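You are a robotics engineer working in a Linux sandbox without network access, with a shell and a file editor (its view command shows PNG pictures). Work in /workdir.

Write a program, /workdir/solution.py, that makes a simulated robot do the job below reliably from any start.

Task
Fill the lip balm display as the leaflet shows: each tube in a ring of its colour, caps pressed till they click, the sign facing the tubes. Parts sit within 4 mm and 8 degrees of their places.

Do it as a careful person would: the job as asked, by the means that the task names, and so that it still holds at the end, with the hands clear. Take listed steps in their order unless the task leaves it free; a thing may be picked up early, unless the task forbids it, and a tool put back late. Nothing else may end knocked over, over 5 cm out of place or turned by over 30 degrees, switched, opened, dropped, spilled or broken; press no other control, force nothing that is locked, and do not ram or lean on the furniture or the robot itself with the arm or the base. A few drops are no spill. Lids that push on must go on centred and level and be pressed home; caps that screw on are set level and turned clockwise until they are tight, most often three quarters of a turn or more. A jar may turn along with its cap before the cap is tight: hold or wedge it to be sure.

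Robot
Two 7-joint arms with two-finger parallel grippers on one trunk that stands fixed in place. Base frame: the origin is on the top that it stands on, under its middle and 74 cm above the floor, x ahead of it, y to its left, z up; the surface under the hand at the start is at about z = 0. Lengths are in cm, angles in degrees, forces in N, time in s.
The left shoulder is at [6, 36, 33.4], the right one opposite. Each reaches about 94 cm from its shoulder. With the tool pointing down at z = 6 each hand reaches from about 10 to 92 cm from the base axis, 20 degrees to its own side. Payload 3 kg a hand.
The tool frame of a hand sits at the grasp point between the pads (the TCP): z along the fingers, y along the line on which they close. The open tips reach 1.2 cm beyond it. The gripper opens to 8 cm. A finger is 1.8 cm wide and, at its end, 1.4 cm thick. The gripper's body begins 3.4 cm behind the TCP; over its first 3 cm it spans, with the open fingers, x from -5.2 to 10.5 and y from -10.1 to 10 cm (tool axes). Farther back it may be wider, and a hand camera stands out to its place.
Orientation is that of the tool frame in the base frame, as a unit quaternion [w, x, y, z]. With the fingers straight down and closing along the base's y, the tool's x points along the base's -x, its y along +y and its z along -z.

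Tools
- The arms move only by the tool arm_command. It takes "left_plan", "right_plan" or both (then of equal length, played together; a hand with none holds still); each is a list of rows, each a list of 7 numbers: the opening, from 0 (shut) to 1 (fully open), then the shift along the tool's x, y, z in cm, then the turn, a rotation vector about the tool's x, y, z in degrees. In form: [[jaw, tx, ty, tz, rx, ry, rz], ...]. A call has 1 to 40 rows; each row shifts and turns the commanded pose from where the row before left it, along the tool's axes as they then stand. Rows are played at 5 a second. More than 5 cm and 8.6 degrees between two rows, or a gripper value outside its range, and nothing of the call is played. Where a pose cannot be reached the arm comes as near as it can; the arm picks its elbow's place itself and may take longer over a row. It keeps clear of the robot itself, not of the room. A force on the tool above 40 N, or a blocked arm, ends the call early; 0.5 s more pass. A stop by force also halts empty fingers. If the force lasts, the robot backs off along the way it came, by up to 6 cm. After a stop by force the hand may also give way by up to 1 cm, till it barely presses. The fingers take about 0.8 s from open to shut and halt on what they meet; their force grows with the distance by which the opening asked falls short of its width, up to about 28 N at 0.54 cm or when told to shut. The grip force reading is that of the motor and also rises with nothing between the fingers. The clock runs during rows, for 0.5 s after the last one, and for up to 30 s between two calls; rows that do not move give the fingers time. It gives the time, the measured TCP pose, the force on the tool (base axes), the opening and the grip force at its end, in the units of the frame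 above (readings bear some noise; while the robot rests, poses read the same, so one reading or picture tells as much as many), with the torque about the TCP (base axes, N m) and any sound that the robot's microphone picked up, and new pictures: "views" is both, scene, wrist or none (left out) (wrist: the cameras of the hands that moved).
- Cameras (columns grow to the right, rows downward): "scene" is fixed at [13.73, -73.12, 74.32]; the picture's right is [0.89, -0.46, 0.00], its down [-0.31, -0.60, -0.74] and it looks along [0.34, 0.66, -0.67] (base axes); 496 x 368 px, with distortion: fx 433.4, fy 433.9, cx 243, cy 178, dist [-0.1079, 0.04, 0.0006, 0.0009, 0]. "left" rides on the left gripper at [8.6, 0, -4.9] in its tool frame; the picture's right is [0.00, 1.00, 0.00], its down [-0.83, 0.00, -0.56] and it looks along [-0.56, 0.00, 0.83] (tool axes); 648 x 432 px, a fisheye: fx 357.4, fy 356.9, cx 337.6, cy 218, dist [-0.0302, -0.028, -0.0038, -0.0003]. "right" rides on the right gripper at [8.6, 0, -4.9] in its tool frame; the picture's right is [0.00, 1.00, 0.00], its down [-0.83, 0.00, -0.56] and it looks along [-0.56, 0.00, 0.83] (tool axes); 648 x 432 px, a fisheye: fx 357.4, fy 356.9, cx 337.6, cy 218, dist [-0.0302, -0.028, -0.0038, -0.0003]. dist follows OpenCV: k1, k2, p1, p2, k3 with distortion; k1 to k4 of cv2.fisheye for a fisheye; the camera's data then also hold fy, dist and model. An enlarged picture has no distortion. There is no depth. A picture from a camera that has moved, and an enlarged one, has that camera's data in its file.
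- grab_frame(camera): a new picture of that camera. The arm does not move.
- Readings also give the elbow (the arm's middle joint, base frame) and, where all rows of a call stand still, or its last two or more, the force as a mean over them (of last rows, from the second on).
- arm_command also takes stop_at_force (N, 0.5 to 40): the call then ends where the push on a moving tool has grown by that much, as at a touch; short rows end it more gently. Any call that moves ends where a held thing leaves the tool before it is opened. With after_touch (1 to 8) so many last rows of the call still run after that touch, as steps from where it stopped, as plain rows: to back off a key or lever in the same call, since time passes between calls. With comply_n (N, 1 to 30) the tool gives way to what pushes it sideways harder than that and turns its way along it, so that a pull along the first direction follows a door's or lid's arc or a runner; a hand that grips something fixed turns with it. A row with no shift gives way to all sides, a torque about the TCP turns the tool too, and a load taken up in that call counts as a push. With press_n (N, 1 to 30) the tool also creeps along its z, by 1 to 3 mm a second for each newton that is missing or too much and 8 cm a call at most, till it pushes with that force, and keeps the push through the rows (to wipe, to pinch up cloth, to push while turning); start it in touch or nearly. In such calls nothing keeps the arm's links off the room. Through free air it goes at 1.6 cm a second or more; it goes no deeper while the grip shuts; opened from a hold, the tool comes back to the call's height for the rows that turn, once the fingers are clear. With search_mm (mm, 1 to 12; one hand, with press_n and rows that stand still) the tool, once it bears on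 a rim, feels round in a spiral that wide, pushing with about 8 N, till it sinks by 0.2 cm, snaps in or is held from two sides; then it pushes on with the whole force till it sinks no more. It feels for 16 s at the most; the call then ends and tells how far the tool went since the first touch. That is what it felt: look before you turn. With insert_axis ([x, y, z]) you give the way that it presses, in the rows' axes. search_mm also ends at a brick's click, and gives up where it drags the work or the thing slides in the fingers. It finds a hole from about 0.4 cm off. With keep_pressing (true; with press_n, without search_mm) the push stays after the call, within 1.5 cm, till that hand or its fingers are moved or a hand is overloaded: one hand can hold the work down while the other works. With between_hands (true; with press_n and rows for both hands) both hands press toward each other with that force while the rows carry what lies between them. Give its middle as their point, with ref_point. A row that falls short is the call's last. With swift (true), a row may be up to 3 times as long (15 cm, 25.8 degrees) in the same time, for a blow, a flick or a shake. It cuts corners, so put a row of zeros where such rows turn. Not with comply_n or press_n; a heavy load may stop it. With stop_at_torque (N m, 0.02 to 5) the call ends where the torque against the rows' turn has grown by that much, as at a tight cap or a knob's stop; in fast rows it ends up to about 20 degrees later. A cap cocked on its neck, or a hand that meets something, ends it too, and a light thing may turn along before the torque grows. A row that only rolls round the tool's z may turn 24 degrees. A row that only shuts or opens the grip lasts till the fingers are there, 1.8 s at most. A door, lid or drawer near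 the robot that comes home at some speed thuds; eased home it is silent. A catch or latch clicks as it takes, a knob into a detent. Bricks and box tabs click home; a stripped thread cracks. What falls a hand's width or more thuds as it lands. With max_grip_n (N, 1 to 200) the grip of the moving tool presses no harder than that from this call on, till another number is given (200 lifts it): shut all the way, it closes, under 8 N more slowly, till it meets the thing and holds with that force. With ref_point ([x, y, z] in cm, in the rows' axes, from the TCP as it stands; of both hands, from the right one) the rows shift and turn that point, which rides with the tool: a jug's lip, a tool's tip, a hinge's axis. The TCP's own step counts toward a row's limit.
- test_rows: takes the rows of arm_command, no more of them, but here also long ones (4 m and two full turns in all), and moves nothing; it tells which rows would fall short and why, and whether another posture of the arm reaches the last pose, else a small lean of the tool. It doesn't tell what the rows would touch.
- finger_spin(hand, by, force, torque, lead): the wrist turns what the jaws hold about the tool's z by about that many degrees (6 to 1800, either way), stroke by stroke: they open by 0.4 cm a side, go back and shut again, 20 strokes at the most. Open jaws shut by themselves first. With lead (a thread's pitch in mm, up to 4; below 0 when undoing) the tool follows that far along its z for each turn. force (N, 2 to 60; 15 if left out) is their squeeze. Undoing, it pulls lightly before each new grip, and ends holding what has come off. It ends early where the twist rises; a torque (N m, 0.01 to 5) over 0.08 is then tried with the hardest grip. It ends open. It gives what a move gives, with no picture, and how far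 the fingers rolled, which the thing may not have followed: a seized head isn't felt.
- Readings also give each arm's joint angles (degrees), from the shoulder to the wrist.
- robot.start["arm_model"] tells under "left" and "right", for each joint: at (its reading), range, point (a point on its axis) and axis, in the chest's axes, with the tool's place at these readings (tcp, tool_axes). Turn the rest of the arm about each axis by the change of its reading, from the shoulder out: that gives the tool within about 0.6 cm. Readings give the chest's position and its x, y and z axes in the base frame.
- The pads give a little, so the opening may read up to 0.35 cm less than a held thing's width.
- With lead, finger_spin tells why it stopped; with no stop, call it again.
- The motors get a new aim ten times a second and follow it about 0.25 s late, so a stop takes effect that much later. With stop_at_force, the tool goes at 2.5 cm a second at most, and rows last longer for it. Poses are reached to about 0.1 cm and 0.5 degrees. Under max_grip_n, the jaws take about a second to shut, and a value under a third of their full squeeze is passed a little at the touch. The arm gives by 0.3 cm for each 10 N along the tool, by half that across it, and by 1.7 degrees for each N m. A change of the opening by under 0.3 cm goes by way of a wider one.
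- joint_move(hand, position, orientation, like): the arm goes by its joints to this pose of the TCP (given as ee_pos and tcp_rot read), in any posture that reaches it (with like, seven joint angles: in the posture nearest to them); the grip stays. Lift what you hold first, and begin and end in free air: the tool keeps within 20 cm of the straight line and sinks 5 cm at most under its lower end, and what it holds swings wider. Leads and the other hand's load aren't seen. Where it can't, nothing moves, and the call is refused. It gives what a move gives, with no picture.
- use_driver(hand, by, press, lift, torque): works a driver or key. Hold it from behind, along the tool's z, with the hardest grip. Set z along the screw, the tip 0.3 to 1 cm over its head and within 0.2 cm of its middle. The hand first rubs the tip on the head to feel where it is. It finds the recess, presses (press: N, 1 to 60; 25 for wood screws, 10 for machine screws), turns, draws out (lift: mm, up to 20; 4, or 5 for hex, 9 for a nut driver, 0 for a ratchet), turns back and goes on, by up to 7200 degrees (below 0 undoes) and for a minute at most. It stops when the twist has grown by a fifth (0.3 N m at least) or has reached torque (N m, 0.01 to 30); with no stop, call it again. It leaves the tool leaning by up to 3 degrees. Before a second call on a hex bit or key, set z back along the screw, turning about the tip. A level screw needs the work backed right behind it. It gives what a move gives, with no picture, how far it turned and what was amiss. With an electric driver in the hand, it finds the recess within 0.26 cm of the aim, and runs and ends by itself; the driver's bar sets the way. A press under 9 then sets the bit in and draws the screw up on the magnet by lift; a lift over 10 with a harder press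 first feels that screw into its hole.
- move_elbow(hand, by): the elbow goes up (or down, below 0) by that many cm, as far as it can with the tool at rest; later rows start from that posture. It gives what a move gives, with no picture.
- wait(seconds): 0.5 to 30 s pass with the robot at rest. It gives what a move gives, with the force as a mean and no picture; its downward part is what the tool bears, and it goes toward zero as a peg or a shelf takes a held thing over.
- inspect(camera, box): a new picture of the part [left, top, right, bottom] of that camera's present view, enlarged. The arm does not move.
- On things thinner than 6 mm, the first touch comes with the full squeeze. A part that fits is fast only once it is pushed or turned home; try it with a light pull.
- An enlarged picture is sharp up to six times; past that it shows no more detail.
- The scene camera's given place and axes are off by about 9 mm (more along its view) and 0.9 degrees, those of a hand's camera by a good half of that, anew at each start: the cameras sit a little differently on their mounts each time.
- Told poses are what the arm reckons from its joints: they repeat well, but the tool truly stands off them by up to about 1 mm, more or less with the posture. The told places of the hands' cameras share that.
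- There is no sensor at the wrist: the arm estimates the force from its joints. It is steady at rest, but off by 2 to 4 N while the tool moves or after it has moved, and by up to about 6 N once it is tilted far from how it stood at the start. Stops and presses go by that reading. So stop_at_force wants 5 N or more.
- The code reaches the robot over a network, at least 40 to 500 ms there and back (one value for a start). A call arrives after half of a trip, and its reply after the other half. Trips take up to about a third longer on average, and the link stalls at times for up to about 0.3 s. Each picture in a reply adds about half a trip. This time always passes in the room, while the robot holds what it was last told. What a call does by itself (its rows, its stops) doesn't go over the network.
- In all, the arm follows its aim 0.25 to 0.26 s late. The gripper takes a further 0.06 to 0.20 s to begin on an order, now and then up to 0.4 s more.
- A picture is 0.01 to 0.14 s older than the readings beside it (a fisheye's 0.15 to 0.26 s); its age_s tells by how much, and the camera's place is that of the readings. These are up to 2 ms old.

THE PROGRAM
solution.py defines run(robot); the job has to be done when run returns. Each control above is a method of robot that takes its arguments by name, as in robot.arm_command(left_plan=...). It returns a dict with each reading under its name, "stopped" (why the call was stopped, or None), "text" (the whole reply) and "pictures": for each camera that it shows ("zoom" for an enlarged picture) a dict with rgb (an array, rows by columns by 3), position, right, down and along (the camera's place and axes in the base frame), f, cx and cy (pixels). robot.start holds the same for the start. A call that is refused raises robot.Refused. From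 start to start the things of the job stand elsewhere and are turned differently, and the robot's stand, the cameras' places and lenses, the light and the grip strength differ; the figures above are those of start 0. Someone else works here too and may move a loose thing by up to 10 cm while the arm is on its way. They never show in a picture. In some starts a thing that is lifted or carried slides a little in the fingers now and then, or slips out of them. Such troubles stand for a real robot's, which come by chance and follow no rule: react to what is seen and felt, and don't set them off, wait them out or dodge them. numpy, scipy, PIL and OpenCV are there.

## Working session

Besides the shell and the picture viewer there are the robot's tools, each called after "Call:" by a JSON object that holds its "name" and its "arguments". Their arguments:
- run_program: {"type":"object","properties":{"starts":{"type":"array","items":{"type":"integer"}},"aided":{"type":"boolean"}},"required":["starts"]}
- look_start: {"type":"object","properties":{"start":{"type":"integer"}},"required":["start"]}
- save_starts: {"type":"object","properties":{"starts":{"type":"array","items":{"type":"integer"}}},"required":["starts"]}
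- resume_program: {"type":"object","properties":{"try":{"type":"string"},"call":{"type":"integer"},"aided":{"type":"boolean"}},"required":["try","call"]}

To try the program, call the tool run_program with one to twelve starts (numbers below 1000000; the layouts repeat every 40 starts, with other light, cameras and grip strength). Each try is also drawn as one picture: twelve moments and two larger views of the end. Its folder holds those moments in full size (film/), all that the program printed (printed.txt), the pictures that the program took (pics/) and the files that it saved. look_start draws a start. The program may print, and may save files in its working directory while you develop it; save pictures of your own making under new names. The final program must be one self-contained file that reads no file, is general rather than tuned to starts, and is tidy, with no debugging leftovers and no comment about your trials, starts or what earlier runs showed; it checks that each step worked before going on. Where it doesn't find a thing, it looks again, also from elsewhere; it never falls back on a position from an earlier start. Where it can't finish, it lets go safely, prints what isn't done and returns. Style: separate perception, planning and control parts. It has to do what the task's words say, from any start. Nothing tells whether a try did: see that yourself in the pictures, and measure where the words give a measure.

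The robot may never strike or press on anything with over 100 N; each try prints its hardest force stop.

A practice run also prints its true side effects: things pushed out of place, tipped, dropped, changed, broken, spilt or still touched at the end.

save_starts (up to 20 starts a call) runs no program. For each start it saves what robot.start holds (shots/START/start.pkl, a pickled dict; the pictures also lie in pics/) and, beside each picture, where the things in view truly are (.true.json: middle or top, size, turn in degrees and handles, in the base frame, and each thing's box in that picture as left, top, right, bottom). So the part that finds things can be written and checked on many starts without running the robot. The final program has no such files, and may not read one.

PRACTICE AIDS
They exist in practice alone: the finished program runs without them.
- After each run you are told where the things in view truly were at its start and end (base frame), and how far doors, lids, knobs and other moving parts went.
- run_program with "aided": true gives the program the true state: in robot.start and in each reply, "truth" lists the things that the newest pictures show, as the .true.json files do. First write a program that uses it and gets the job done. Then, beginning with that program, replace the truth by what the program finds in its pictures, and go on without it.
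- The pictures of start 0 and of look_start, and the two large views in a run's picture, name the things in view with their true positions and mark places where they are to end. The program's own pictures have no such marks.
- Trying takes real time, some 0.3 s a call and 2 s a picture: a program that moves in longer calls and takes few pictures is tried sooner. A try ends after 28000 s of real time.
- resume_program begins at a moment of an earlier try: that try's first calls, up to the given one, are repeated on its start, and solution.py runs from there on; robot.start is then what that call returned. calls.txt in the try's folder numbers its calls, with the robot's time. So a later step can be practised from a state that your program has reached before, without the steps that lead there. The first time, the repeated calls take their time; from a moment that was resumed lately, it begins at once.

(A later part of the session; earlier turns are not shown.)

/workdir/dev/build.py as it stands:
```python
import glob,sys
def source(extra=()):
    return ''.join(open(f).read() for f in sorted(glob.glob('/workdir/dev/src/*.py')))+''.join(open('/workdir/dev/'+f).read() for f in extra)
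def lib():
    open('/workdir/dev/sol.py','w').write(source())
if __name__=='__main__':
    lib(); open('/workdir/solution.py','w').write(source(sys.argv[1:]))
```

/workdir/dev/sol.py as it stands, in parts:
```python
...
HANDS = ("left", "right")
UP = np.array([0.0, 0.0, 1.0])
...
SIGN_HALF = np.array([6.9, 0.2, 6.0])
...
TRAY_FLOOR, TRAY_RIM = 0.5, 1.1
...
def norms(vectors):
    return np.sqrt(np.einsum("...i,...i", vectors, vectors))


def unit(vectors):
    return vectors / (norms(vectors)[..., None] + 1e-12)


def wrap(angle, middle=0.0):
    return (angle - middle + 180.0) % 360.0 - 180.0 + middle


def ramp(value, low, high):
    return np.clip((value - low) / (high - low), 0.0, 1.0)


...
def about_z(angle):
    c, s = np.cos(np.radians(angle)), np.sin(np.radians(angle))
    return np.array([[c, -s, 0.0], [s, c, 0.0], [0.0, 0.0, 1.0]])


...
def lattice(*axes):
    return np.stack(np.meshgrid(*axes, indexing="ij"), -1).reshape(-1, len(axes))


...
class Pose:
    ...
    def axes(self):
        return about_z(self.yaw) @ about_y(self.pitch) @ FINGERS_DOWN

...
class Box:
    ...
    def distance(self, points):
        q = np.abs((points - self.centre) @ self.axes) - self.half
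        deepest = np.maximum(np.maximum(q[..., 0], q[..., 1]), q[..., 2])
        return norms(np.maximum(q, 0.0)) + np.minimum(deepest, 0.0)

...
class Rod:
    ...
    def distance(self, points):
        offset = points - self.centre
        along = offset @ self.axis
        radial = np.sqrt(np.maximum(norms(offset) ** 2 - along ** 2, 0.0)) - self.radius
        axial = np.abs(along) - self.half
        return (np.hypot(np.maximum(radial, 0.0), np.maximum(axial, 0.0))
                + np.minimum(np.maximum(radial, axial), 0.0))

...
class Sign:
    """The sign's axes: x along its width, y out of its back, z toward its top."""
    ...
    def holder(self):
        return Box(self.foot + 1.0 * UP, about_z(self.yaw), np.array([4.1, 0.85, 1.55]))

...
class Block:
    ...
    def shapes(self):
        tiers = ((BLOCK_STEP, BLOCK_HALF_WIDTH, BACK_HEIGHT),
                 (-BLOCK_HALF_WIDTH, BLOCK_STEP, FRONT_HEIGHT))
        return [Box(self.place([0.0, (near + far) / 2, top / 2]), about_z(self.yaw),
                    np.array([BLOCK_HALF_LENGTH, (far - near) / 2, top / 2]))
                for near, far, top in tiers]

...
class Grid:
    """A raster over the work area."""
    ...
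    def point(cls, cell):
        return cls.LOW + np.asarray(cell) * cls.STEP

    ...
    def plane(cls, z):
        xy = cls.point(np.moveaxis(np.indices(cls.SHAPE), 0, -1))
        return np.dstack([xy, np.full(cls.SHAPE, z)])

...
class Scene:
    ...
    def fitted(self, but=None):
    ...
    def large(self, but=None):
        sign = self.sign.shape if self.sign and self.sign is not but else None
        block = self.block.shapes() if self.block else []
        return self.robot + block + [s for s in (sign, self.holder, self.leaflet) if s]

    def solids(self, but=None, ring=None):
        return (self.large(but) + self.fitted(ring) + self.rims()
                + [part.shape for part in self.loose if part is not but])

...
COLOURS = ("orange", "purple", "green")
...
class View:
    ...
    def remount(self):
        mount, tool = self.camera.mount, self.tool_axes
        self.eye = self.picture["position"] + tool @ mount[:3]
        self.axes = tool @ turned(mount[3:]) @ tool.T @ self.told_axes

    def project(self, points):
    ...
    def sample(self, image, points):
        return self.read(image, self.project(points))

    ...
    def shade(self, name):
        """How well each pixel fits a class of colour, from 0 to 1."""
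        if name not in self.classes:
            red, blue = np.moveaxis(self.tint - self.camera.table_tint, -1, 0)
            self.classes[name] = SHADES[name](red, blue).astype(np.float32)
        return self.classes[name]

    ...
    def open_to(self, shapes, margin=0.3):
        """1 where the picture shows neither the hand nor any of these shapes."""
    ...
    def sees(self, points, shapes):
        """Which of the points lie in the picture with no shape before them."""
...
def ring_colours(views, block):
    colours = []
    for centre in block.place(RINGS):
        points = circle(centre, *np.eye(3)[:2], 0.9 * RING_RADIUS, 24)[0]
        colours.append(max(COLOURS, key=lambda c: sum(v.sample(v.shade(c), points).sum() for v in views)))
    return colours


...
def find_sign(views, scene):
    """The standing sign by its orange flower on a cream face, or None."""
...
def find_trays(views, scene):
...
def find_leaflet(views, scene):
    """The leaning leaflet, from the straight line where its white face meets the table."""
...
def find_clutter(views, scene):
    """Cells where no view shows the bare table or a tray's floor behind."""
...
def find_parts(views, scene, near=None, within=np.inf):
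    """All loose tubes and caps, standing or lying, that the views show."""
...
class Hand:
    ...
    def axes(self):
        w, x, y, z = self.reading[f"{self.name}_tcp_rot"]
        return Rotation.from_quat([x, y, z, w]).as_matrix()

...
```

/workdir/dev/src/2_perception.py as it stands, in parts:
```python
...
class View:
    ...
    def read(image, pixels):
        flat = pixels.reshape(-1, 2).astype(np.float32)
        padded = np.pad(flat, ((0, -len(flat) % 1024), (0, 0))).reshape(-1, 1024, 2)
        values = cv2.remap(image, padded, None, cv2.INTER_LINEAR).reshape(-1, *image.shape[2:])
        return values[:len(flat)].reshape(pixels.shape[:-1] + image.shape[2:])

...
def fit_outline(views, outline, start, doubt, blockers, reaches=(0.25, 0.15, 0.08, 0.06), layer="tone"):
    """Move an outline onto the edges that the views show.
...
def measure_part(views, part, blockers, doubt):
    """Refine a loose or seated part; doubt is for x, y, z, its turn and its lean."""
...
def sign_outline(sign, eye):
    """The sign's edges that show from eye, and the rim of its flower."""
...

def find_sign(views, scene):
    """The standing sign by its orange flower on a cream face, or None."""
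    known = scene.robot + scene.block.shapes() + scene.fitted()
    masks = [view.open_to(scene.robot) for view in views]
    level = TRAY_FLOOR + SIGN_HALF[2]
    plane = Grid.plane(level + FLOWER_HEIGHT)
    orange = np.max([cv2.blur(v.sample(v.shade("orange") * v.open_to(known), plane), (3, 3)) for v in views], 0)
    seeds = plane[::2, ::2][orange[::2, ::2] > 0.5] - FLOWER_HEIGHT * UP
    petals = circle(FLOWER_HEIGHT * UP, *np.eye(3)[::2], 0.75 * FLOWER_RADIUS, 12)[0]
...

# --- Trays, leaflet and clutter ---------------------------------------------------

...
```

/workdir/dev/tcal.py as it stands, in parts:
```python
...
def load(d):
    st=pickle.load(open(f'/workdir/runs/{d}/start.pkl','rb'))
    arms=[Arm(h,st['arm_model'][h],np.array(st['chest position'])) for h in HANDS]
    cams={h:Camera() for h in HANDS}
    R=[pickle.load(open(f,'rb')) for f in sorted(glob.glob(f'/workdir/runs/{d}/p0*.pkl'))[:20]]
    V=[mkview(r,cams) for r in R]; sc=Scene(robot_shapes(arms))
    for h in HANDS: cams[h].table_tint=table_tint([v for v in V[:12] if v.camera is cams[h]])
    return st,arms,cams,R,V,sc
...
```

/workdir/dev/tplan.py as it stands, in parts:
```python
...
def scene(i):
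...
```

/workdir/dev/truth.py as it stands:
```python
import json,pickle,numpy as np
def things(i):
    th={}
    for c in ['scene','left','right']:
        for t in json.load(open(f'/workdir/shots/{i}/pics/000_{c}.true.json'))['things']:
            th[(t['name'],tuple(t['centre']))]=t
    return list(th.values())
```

```bash
cd /workdir/dev && cat > tsurvey.py <<'E'
from tcal import *
from truth import things
def prepared(d):
    st,arms,cams,R,V,sc=load(d)
    cal=pickle.load(open(f'/workdir/runs/{d}/cal.pkl','rb'))
    for h in HANDS: cams[h].mount=cal[h][0]
    for v in V: v.remount()
    sc.block=cal['left'][1]
    tr=list({(t['name'],tuple(t['centre'])):t for r in R for t in (r['truth'] or [])}.values()) or things(int(d.split('start')[1])%40)
    return V,sc,tr
def compare(parts,tr):
    good=[];bad=[];left=[t for t in tr if 'balm' in t['name'] and 'sign' not in t['name']]
    for p in parts:
        m=[t for t in left if np.linalg.norm(p.centre-t['centre'])<.8 and (p.colour in t['name'] or p.kind=='cap'==t['name'][-3:]) and (t['tilt']<20)==p.upright]
        if m: left.remove(m[0]); good.append((p.score,np.linalg.norm(p.centre-m[0]['centre'])))
        else: bad.append(p)
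    good=np.array(good); print('   found',len(good),'min scores',np.sort(good[:,0])[:3],'max err',good[:,1].max().round(2),'missed',[(t['name'],t['centre']) for t in left],'false',[(p.name,p.centre,p.upright,round(p.score,2)) for p in bad])
def survey(d):
    V,sc,tr=prepared(d); V=V[:12]; T=[time.time()]
    sc.colours=ring_colours(V,sc.block); print(d,''.join(c[0] for c in sc.colours),end=' ')
    sc.sign=find_sign(V,sc); T.append(time.time()); ts=[t for t in tr if 'sign' in t['name']][0]
    if sc.sign: sc.holder=sc.sign.holder(); print('sign',sc.sign.centre-ts['centre'],round(wrap(sc.sign.yaw-ts['yaw']),1),end=' ')
    sc.leaflet=find_leaflet(V,sc); sc.trays=find_trays(V,sc); T.append(time.time())
    sc.loose=find_parts(V,sc); T.append(time.time())
    sc.clutter=find_clutter(V,sc); T.append(time.time()); print('t',np.diff(T))
    compare(sc.loose,tr)
    return sc,V
def draw(sc,V):
    P=Grid.plane(0.); im=np.zeros(Grid.SHAPE+(3,)); n=np.zeros(Grid.SHAPE)
    for v in V:
        m=v.sample(v.open_to([]),P)*np.exp(-np.linalg.norm(P-v.eye,axis=-1)/2+20); im+=v.sample(v.picture['rgb'].astype(np.float32),P)*m[...,None]; n+=m
    im=im/(n[...,None]+1e-30)
    for k,g in enumerate(sc.clutter.gaps): im[(g<0)&(ndimage.maximum_filter(g,3)>0)]=[(0,0,255),(0,255,255),(0,255,0),(255,255,0),(255,0,0)][k]
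    for s in sc.solids():
        d=s.distance(P+.6*UP); im[(d<0)&(d>-.3)]=(255,0,255)
    return np.clip(im,0,255).astype(np.uint8)[::-1,::-1,::-1]
if __name__=='__main__':
    ims=[draw(*survey(s)) for s in sys.argv[1:]]
    while len(ims)%2: ims.append(ims[0]*0)
    cv2.imwrite('v.png',cv2.resize(np.vstack([np.hstack(ims[i:i+2]) for i in range(0,len(ims),2)]),None,fx=1.6,fy=1.6))
E
OMP_NUM_THREADS=1 python tsurvey.py 010_start4 011_start40 011_start42 011_start45 011_start49 011_start65 011_start66
```

```text
010_start4 oppogog sign [-0.08 -0.02  0.02] -0.0 t [3.2  0.84 5.53 0.72]
   found 14 min scores [0.58 0.62 0.7 ] max err 0.46 missed [] false [('white cap', array([39.65, 56.78,  1.2 ]), np.False_, 0.34), ('green tube', array([ 36.65, -41.15,   0.65]), np.False_, 0.35), ('white cap', array([ 11.35, -51.1 ,   0.34]), np.False_, 0.33), ('white cap', array([ 44.8 , -51.23,   0.3 ]), np.False_, 0.33)]
011_start40 oppogog t [1.95 0.9  4.97 0.77]
   found 13 min scores [0.48 0.48 0.49] max err 0.62 missed [('lip balm cap', [45.1, 25.5, 1.6])] false [('white cap', array([39.65, 41.77,  0.98]), np.False_, 0.41), ('green tube', array([ 36.85, -55.92,   1.25]), np.False_, 0.35)]
011_start42 oppogog t [1.65 0.78 5.16 0.72]
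   found 14 min scores [0.48 0.63 0.63] max err 0.54 missed [] false [('white cap', array([39.54, 36.96,  0.94]), np.False_, 0.39), ('white cap', array([10.43, 49.92,  0.83]), np.False_, 0.33), ('white cap', array([ 8.  , 50.04,  0.57]), np.False_, 0.34), ('green tube', array([ 36.73, -61.23,   0.65]), np.False_, 0.35)]
011_start45 oppogog sign [-0.03 -0.07  0.13] 0.3 t [2.35 0.85 4.91 0.78]
   found 14 min scores [0.39 0.61 0.64] max err 0.61 missed [] false [('white cap', array([12.  , 59.96,  0.87]), np.False_, 0.33), ('white cap', array([39.73, 46.85,  1.05]), np.False_, 0.39), ('green tube', array([ 36.7 , -51.15,   0.46]), np.False_, 0.39), ('white cap', array([40.73, 60.  ,  0.91]), np.False_, 0.3), ('white cap', array([ 64.65, -61.02,   0.53]), np.False_, 0.31), ('white cap', array([ 42.59, -24.13,   1.52]), np.False_, 0.55)]
011_start49 oppogog t [1.28 0.84 6.19 0.75]
   found 14 min scores [0.47 0.61 0.65] max err 0.65 missed [] false [('white cap', array([39.61, 46.81,  1.05]), np.False_, 0.49), ('white cap', array([ 20.35, -61.  ,   0.87]), np.False_, 0.33), ('white cap', array([ 46.15, -61.15,   0.83]), np.False_, 0.36), ('white cap', array([ 23.2 , -61.  ,   0.94]), np.False_, 0.33), ('white cap', array([10.65, 59.85,  0.83]), np.False_, 0.33), ('white cap', array([40.7, 60. ,  0.9]), np.False_, 0.31), ('white cap', array([ 26.07, -60.92,   1.09]), np.False_, 0.31), ('white cap', array([ 64.8 , -61.37,   0.45]), np.False_, 0.35), ('white cap', array([40.15, 24.72,  0.81]), np.False_, 0.33), ('white cap', array([40.15, 30.1 ,  1.25]), np.True_, 0.3), ('white cap', array([34.08, 45.42,  1.28]), np.False_, 0.33), ('white cap', array([ 28.15, -60.85,   1.28]), np.False_, 0.31), ('white cap', array([24.2 , 51.22,  1.2 ]), np.False_, 0.31)]
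011_start65 oppogog t [2.28 0.82 7.23 0.56]
   found 14 min scores [0.53 0.57 0.62] max err 0.46 missed [] false [('white cap', array([ 8.07, 60.04,  0.79]), np.False_, 0.33), ('white cap', array([10.07, 60.  ,  0.83]), np.False_, 0.33), ('white cap', array([39.57, 46.96,  1.13]), np.False_, 0.37), ('white cap', array([14.  , 60.04,  0.83]), np.False_, 0.31), ('white cap', array([ 65.85, -61.35,   0.68]), np.False_, 0.35), ('white cap', array([ 59.15, -61.06,   0.45]), np.False_, 0.4), ('green tube', array([ 36.7 , -51.08,   0.58]), np.False_, 0.4), ('white cap', array([ 46.23, -61.02,   0.45]), np.False_, 0.38), ('white cap', array([ 56.2 , -61.1 ,   0.42]), np.False_, 0.37), ('white cap', array([ 49.38, -61.02,   0.45]), np.False_, 0.35), ('white cap', array([ 42.8 , -60.85,   0.83]), np.False_, 0.31), ('white cap', array([ 20.65, -60.88,   0.68]), np.False_, 0.34), ('white cap', array([ 43.39, -31.36,   1.52]), np.False_, 0.55), ('white cap', array([ 51.6 , -61.02,   0.49]), np.False_, 0.35), ('white cap', array([ 28.19, -60.84,   0.76]), np.False_, 0.35), ('white cap', array([ 17.28, -60.8 ,   0.83]), np.False_, 0.33), ('white cap', array([ 54.02, -61.02,   0.53]), np.False_, 0.36)]
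011_start66 oppogog t [1.3  0.72 4.   0.72]
   found 12 min scores [0.51 0.58 0.62] max err 0.64 missed [('lip balm cap', [46.2, 17.2, 1.6]), ('lip balm cap', [46.2, 25.4, 1.6])] false [('white cap', array([ 8.04, 50.  ,  0.6 ]), np.False_, 0.35), ('white cap', array([39.5 , 36.93,  0.98]), np.False_, 0.35), ('green tube', array([ 36.77, -60.93,   0.84]), np.False_, 0.37)]
```

View /workdir/dev/v.png

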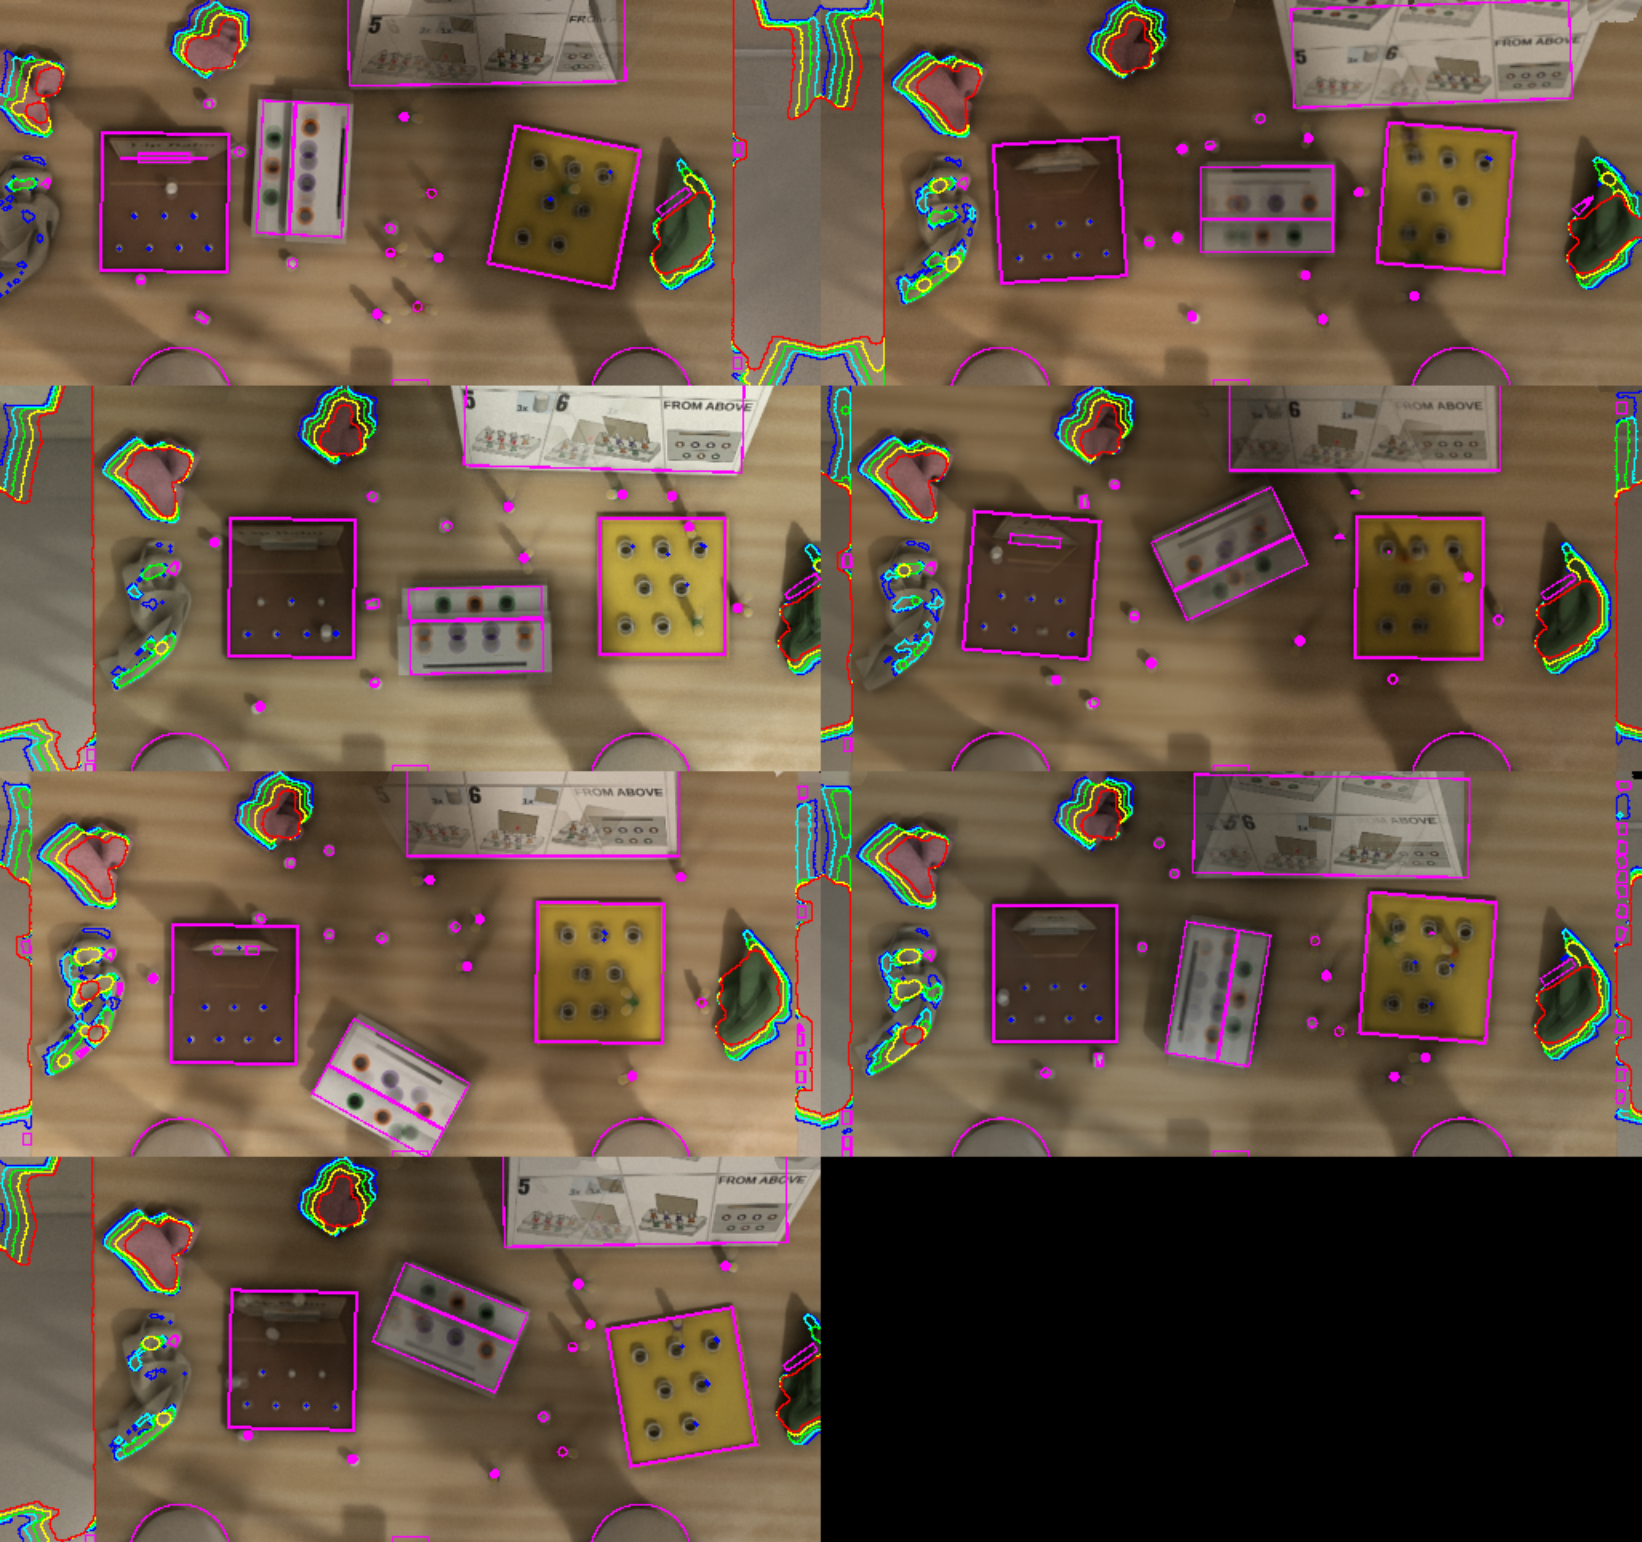

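```bash
cd /workdir/dev && cat > t3.py <<'E'
from tsurvey import *
rows=[]
for d in ['011_start40','011_start49','011_start66','011_start42']:
    V,sc,tr=prepared(d); ts=[t for t in tr if 'sign' in t['name']][0]
    s=Sign(np.array(ts['centre']),about_z(ts['yaw'])); ims=[]
    for v in V[:6]:
        c=v.project(s.centre); 
        M=np.array([[1.3,0,130-1.3*c[0]],[0,1.3,100-1.3*c[1]]])
        a=cv2.warpAffine(v.picture['rgb'],M,(260,200))
        b=np.dstack([v.shade('orange'),v.shade('cream'),v.shade('white')])*255
        ims.append(np.vstack([a,cv2.warpAffine(b.astype(np.uint8),M,(260,200))]))
    rows.append(np.hstack(ims))
cv2.imwrite('v.png',np.vstack(rows)[...,::-1])
E
OMP_NUM_THREADS=1 python t3.py
```

```text
(no output)
```

View /workdir/dev/v.png

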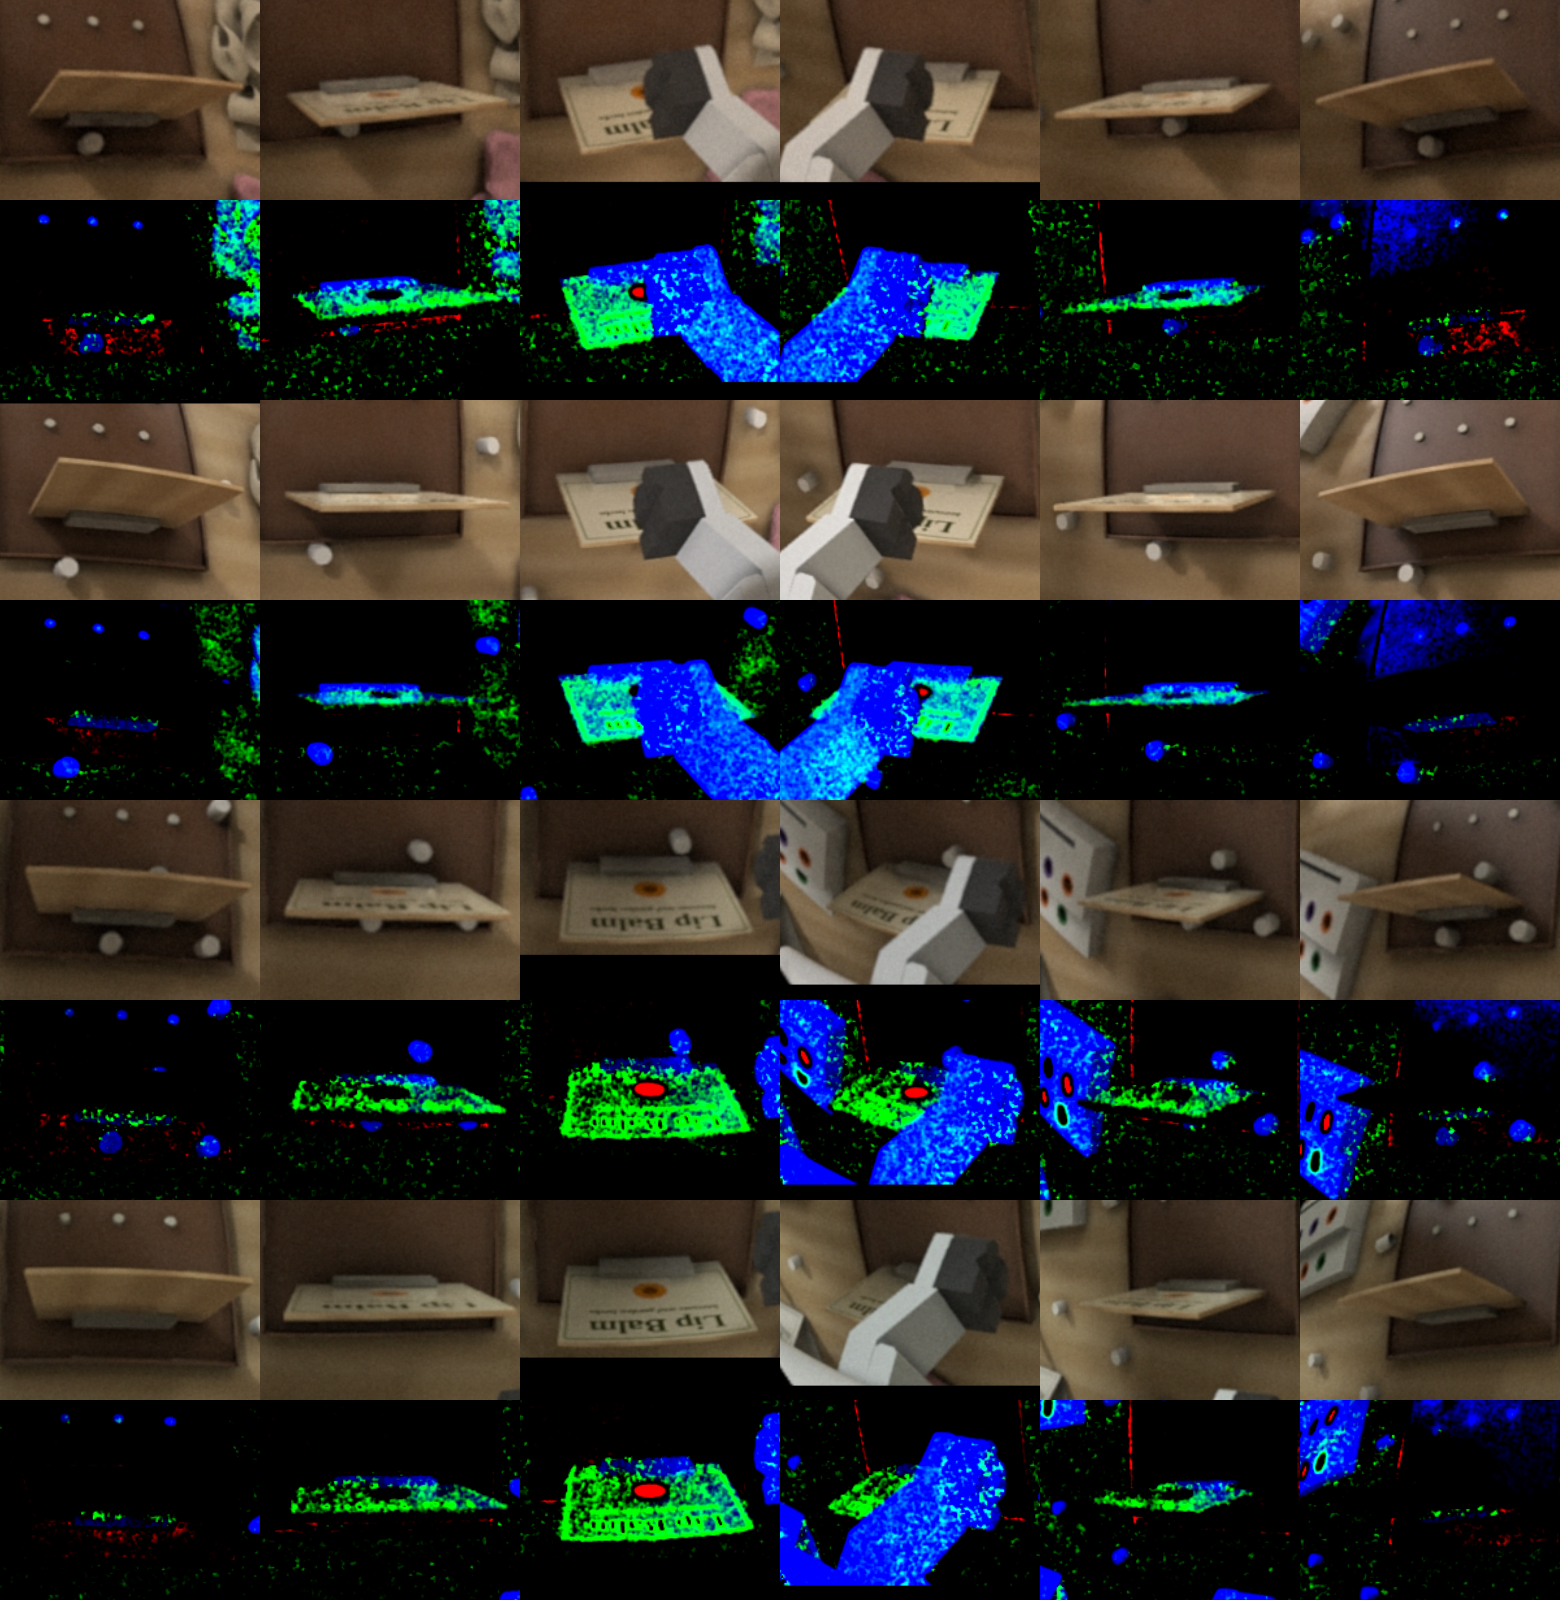

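```bash
cd /workdir/dev && python - <<'E'
import re
s=open('src/2_perception.py').read()
a=s.index('def find_sign(views, scene):'); b=s.index('# --- Trays, leaflet and clutter')
new='''def edge_field(views, masks, z):
    """At each cell of a level, the edge that the views agree on, as a complex number of twice its angle."""
    plane = Grid.plane(z)
    total, count = np.zeros(Grid.SHAPE, complex), np.zeros(Grid.SHAPE)
    for view, mask in zip(views, masks):
        level = view.sample(np.dstack([cv2.GaussianBlur(view.tone, (0, 0), 1.5), mask]), plane)
        along_x, along_y = np.gradient(level[..., :3], axis=(0, 1))
        square = ((along_y - 1j * along_x) ** 2).sum(-1)
        total += level[..., 3] * square / (np.abs(square) + 0.04 ** 2)
        count += level[..., 3]
    return total / (count + 1.5)


def find_sign(views, scene):
    """The standing sign by its top edge, or None. Its cream side is the front."""
    known = scene.robot + scene.block.shapes() + scene.fitted()
    masks = [view.open_to(known) for view in views]
    level = TRAY_FLOOR + SIGN_HALF[2]
    edges = edge_field(views, masks, level + SIGN_HALF[2])
    local = np.moveaxis(np.mgrid[-34:35, -34:35], 0, -1) * Grid.STEP
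    yaws, scores = np.arange(0.0, 180.0, 3.0), []
    for yaw in yaws:
        along, across = np.moveaxis(np.abs(local @ about_z(yaw)[:2, :2]), -1, 0)
        kernel = ramp(across, 0.4, 0.15) * np.select([along < SIGN_HALF[0], along < SIGN_HALF[0] + 1.5], [1.0, -1.0])
        aligned = (edges * np.exp(-2j * np.radians(yaw))).real.astype(np.float32)
        scores.append(cv2.filter2D(aligned, -1, kernel / kernel.clip(0).sum(), borderType=cv2.BORDER_CONSTANT))
    best, turn = np.max(scores, axis=0), np.argmax(scores, axis=0)
    peaks = sorted(map(tuple, np.argwhere(best == ndimage.maximum_filter(best, 17))), key=lambda cell: -best[cell])
    face = lattice(np.arange(-6.0, 6.1, 1.0), [-SIGN_HALF[1]], np.arange(-2.0, 5.6, 1.0))

    def cream(sign):
        points = sign.centre + face @ sign.axes.T
        weights = [ramp(unit(sign.centre - view.eye) @ sign.axes[:, 1], 0.1, 0.3) * view.sample(mask, points)
                   for view, mask in zip(views, masks)]
        fits = [view.sample(np.maximum(view.shade("cream"), view.shade("white")), points) for view in views]
        return np.sum(np.multiply(weights, fits)) / (np.sum(weights) + 10.0)

    found = []
    for cell in peaks[:4]:
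        sides = [Sign(np.array([*Grid.point(cell), level]), about_z(yaws[turn[cell]] + flip)) for flip in (0.0, 180.0)]
        sign, support = measure_sign(views, max(sides, key=cream), known, rough=True)
        print('   ',round(best[cell],2),sign.centre,round(sign.yaw),round(support,2),[round(cream(x),2) for x in sides])
        if support > 0.55 and cream(sign) > 0.25:
            found.append((support + best[cell], sign))
    return max(found, key=lambda pair: pair[0])[1] if found else None


def measure_sign(views, sign, blockers, rough=False):
    def at(values):
        return Sign(values[:3], about_z(values[3]))

    fit = fit_outline(views, lambda values, view: sign_outline(at(values), view.eye), [*sign.centre, sign.yaw],
                      [0.5, 0.5, 0.1, 2.0], blockers + [sign.holder()],
                      (0.7, 0.4, 0.25, 0.15) if rough else (0.25, 0.15, 0.08, 0.06))
    return at(fit.values), fit.support


'''
open('src/2_perception.py','w').write(s[:a]+new+s[b:])
E
cat > t3.py <<'E'
from tsurvey import *
for d in '010_start4 011_start40 011_start42 011_start45 011_start49 011_start65 011_start66'.split():
    V,sc,tr=prepared(d); ts=[t for t in tr if 'sign' in t['name']][0]; t=time.time()
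    s=find_sign(V[:12],sc); print(d,ts['centre'],ts['yaw'],s and (s.centre-ts['centre'],round(wrap(s.yaw-ts['yaw']),1)),time.time()-t)
E
OMP_NUM_THREADS=1 python t3.py
```

```text
    0.66 [43.41 38.48  6.53] -90 0.8 [np.float64(0.0), np.float64(0.63)]
    0.46 [ 39.06 -62.53   6.48] -178 0.24 [np.float64(0.0), np.float64(0.96)]
    0.46 [ 49.11 -13.81   6.39] -90 0.27 [np.float64(0.0), np.float64(0.06)]
    0.45 [ 28.41 -62.65   6.5 ] 180 0.25 [np.float64(0.0), np.float64(0.96)]
010_start4 [43.5, 38.5, 6.5] -90.0 (array([-0.09, -0.02,  0.03]), 0.0) 2.1733531951904297
    0.63 [42.18 27.21  6.61] -86 0.63 [np.float64(0.0), np.float64(0.55)]
    0.42 [37.53 50.14  6.53] 0 0.29 [np.float64(0.43), np.float64(0.0)]
    0.41 [34.29 50.12  6.5 ] 0 0.32 [np.float64(0.42), np.float64(0.0)]
    0.41 [ 51.54 -29.28   6.51] -88 0.32 [np.float64(0.0), np.float64(0.88)]
011_start40 [42.2, 27.3, 6.5] -86.0 (array([-0.02, -0.09,  0.11]), -0.4) 2.1369290351867676
    0.6 [43.44 18.52  6.62] -90 0.68 [np.float64(0.0), np.float64(0.35)]
    0.47 [ 48.83 -32.05   6.45] -92 0.26 [np.float64(0.0), np.float64(0.11)]
    0.44 [ 37.66 -46.6    6.42] 171 0.31 [np.float64(0.07), np.float64(0.0)]
    0.42 [43.76 25.71  6.45] -95 0.32 [np.float64(0.06), np.float64(0.24)]
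011_start42 [43.5, 18.5, 6.5] -90.0 (array([-0.06,  0.02,  0.12]), 0.5) 2.24448823928833
    0.65 [43.88 30.63  6.68] -95 0.74 [np.float64(0.0), np.float64(0.67)]
    0.49 [67.02 16.67  6.4 ] -87 0.27 [np.float64(0.0), np.float64(0.05)]
    0.46 [66.82 37.54  6.49] -87 0.18 [np.float64(0.0), np.float64(0.0)]
    0.44 [67.05 13.11  6.45] -93 0.24 [np.float64(0.0), np.float64(0.09)]
011_start45 [43.9, 30.7, 6.5] -95.0 (array([-0.02, -0.07,  0.18]), 0.2) 1.608316421508789
    0.66 [40.27 27.48  6.57] -90 0.68 [np.float64(0.0), np.float64(0.62)]
    0.46 [ 53.83 -24.83   6.53] -90 0.29 [np.float64(0.0), np.float64(0.91)]
    0.45 [ 53.82 -21.59   6.47] -89 0.25 [np.float64(0.0), np.float64(0.93)]
    0.44 [ 48.97 -15.75   6.5 ] -92 0.2 [np.float64(0.0), np.float64(0.09)]
011_start49 [40.3, 27.5, 6.5] -90.0 (array([-0.03, -0.02,  0.07]), -0.3) 1.7257461547851562
    0.67 [43.45 27.67  6.65] -90 0.69 [np.float64(0.0), np.float64(0.57)]
    0.49 [36.69  7.14  6.55] 2 0.21 [np.float64(0.08), np.float64(0.01)]
    0.43 [ 28.08 -63.47   6.5 ] -179 0.17 [np.float64(0.0), np.float64(0.96)]
    0.42 [42.19 53.61  6.52] 0 0.16 [np.float64(0.2), np.float64(0.0)]
011_start65 [43.5, 27.6, 6.5] -90.0 (array([-0.05,  0.07,  0.15]), 0.5) 2.0311601161956787
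    0.6 [43.36 18.18  6.57] -91 0.67 [np.float64(0.0), np.float64(0.39)]
    0.45 [ 53.49 -30.37   6.58] -89 0.31 [np.float64(0.0), np.float64(0.87)]
    0.41 [ 45.5  -60.89   6.46] 180 0.32 [np.float64(0.0), np.float64(0.07)]
    0.41 [66.98 14.33  6.55] -88 0.38 [np.float64(0.0), np.float64(0.04)]
011_start66 [43.5, 18.2, 6.5] -92.0 (array([-0.14, -0.02,  0.07]), 0.9) 1.6926701068878174
```

```bash
cd /workdir/dev && python - <<'E'
s=open('src/2_perception.py').read()
s=s.replace('''        print('   ',round(best[cell],2),sign.centre,round(sign.yaw),round(support,2),[round(cream(x),2) for x in sides])
        if support > 0.55 and cream(sign) > 0.25:''','''        if support > 0.45 and cream(sign) > 0.15:''')
open('src/2_perception.py','w').write(s)
E
cat > t3.py <<'E'
from tsurvey import *
G=[];B=[]
for d in '010_start4 011_start40 011_start42 011_start45 011_start49 011_start65 011_start66'.split():
    V,sc,tr=prepared(d); V=V[:12]
    sc.sign=find_sign(V,sc); sc.holder=sc.sign.holder(); sc.leaflet=find_leaflet(V,sc); sc.trays=find_trays(V,sc)
    P=find_parts(V,sc); compare(P,tr)
    pickle.dump((sc.sign,sc.leaflet,sc.trays),open(f'/workdir/runs/{d}/big.pkl','wb'))
    for p in P:
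        m=[t for t in tr if 'balm' in t['name'] and np.linalg.norm(p.centre-t['centre'])<.9]
        near=[v for v in V if norms(v.eye-p.centre)<48]
        q,sup=measure_part(near,p,sc.large()+[o.shape for o in P if o is not p],[.3,.3,.3,10*(not p.upright)+.01,.01])
        (G if m else B).append([p.score,sup,p.kind=='cap',p.upright,*(p.centre-m[0]['centre'] if m else p.centre),*(q.centre-m[0]['centre'] if m else q.centre)])
G=np.array(G);B=np.array(B)
for k in (0,1):
    g=G[G[:,2]==k]; print('kind',k,'score',np.percentile(g[:,0],[0,5,20,50]),'sup',np.percentile(g[:,1],[0,5,20,50]),'err',g[:,4:].mean(0),g[:,4:].std(0),np.abs(g[:,4:]).max(0))
print(G[np.argsort(G[:,0])[:8]]); print(B[np.argsort(-B[:,0]-B[:,1])[:10],:7])
E
OMP_NUM_THREADS=1 python t3.py | cut -c1-200
```

```text
   found 14 min scores [0.58 0.62 0.7 ] max err 0.46 missed [] false [('white cap', array([39.65, 56.85,  1.13]), np.False_, 0.34), ('green tube', array([ 36.65, -41.15,   0.65]), np.False_, 0.35), ('
   found 14 min scores [0.46 0.48 0.48] max err 0.62 missed [] false [('white cap', array([39.65, 41.81,  0.98]), np.False_, 0.38), ('green tube', array([ 36.85, -55.92,   1.25]), np.False_, 0.35)]
   found 14 min scores [0.48 0.63 0.63] max err 0.54 missed [] false [('white cap', array([39.54, 36.96,  0.94]), np.False_, 0.39), ('white cap', array([10.43, 49.92,  0.83]), np.False_, 0.33), ('whit
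   found 14 min scores [0.39 0.61 0.64] max err 0.61 missed [] false [('white cap', array([12.  , 59.96,  0.87]), np.False_, 0.33), ('white cap', array([39.73, 46.85,  1.05]), np.False_, 0.39), ('gree
   found 14 min scores [0.47 0.61 0.65] max err 0.65 missed [] false [('white cap', array([39.61, 46.81,  1.05]), np.False_, 0.49), ('white cap', array([ 20.35, -61.  ,   0.87]), np.False_, 0.33), ('w
   found 14 min scores [0.53 0.57 0.62] max err 0.46 missed [] false [('white cap', array([ 8.07, 60.04,  0.79]), np.False_, 0.33), ('white cap', array([10.07, 60.  ,  0.83]), np.False_, 0.33), ('whit
   found 13 min scores [0.51 0.58 0.62] max err 0.64 missed [('lip balm cap', [46.2, 17.2, 1.6])] false [('white cap', array([ 8.04, 50.  ,  0.6 ]), np.False_, 0.35), ('white cap', array([39.5 , 36.93
kind 0 score [0.39 0.48 0.6  0.7 ] sup [0.48 0.55 0.59 0.61] err [-0.05 -0.04  0.35 -0.03 -0.04  0.08] [0.08 0.07 0.21 0.06 0.08 0.12] [0.4  0.2  0.64 0.15 0.26 0.39]
kind 1 score [0.46 0.61 0.69 0.75] sup [0.69 0.74 0.84 0.87] err [-0.09 -0.06  0.22 -0.07 -0.03  0.01] [0.07 0.06 0.11 0.07 0.06 0.09] [0.2  0.18 0.44 0.22 0.14 0.19]
[[ 0.39  0.65  0.    1.   -0.4  -0.05 -0.19 -0.01 -0.13 -0.02]
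 [ 0.46  0.84  1.    1.   -0.1  -0.06  0.17 -0.09 -0.11  0.06]
 [ 0.47  0.57  0.    1.   -0.04 -0.11  0.64 -0.   -0.11  0.38]
 [ 0.48  0.62  0.    1.   -0.15 -0.03  0.6  -0.06 -0.04  0.39]
 [ 0.48  0.61  0.    1.   -0.1  -0.1   0.52 -0.02 -0.1   0.09]
 [ 0.48  0.67  0.    1.    0.13  0.07  0.15 -0.   -0.1   0.22]
 [ 0.49  0.59  0.    1.   -0.07 -0.07  0.45 -0.04 -0.04  0.08]
 [ 0.51  0.7   0.    1.   -0.04 -0.02  0.64 -0.08  0.05  0.06]]
[[  0.55   0.53   1.     0.    42.59 -24.13   1.52]
 [  0.55   0.5    1.     0.    43.39 -31.36   1.52]
 [  0.35   0.63   0.     0.    36.73 -61.23   0.65]
 [  0.4    0.58   0.     0.    36.7  -51.08   0.58]
 [  0.37   0.59   0.     0.    36.77 -60.93   0.84]
 [  0.39   0.56   0.     0.    36.7  -51.15   0.46]
 [  0.35   0.58   0.     0.    36.65 -41.15   0.65]
 [  0.4    0.53   1.     0.    59.15 -61.06   0.45]
 [  0.49   0.43   1.     0.    39.61  46.81   1.05]
 [  0.35   0.55   0.     0.    36.85 -55.92   1.25]]
```

```bash
cd /workdir/dev && cat > t3.py <<'E'
from tsurvey import *
rows=[]
for d in '011_start40 011_start45 011_start49 011_start66'.split():
    V,sc,tr=prepared(d); V=V[:12]
    ts=[t for t in tr if 'balm' in t['name'] and 'sign' not in t['name'] and 'cap' not in t['name']]
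    ims=[]
    for t in ts[:7]:
        c3=np.array(t['centre']); col=[c for c in COLOURS if c in t['name']][0]
        vs=[v for v in V if v.sees(c3[None],[])[0]]
        vs=sorted(vs,key=lambda v: abs(norms((v.eye-c3)[:2])-20))[:2]
        for v in vs:
            c=v.project(c3); k=2.5
            M=np.array([[k,0,55-k*c[0]],[0,k,60-k*c[1]]])
            a=cv2.warpAffine(v.picture['rgb'],M,(110,120))
            b=np.dstack([v.shade(col),v.shade('cream'),v.shade('white')])*255
            ims.append(np.vstack([a,cv2.warpAffine(b.astype(np.uint8),M,(110,120))]))
    rows.append(np.hstack(ims))
cv2.imwrite('v.png',np.vstack(rows)[...,::-1])
E
OMP_NUM_THREADS=1 python t3.py
```

```text
(no output)
```

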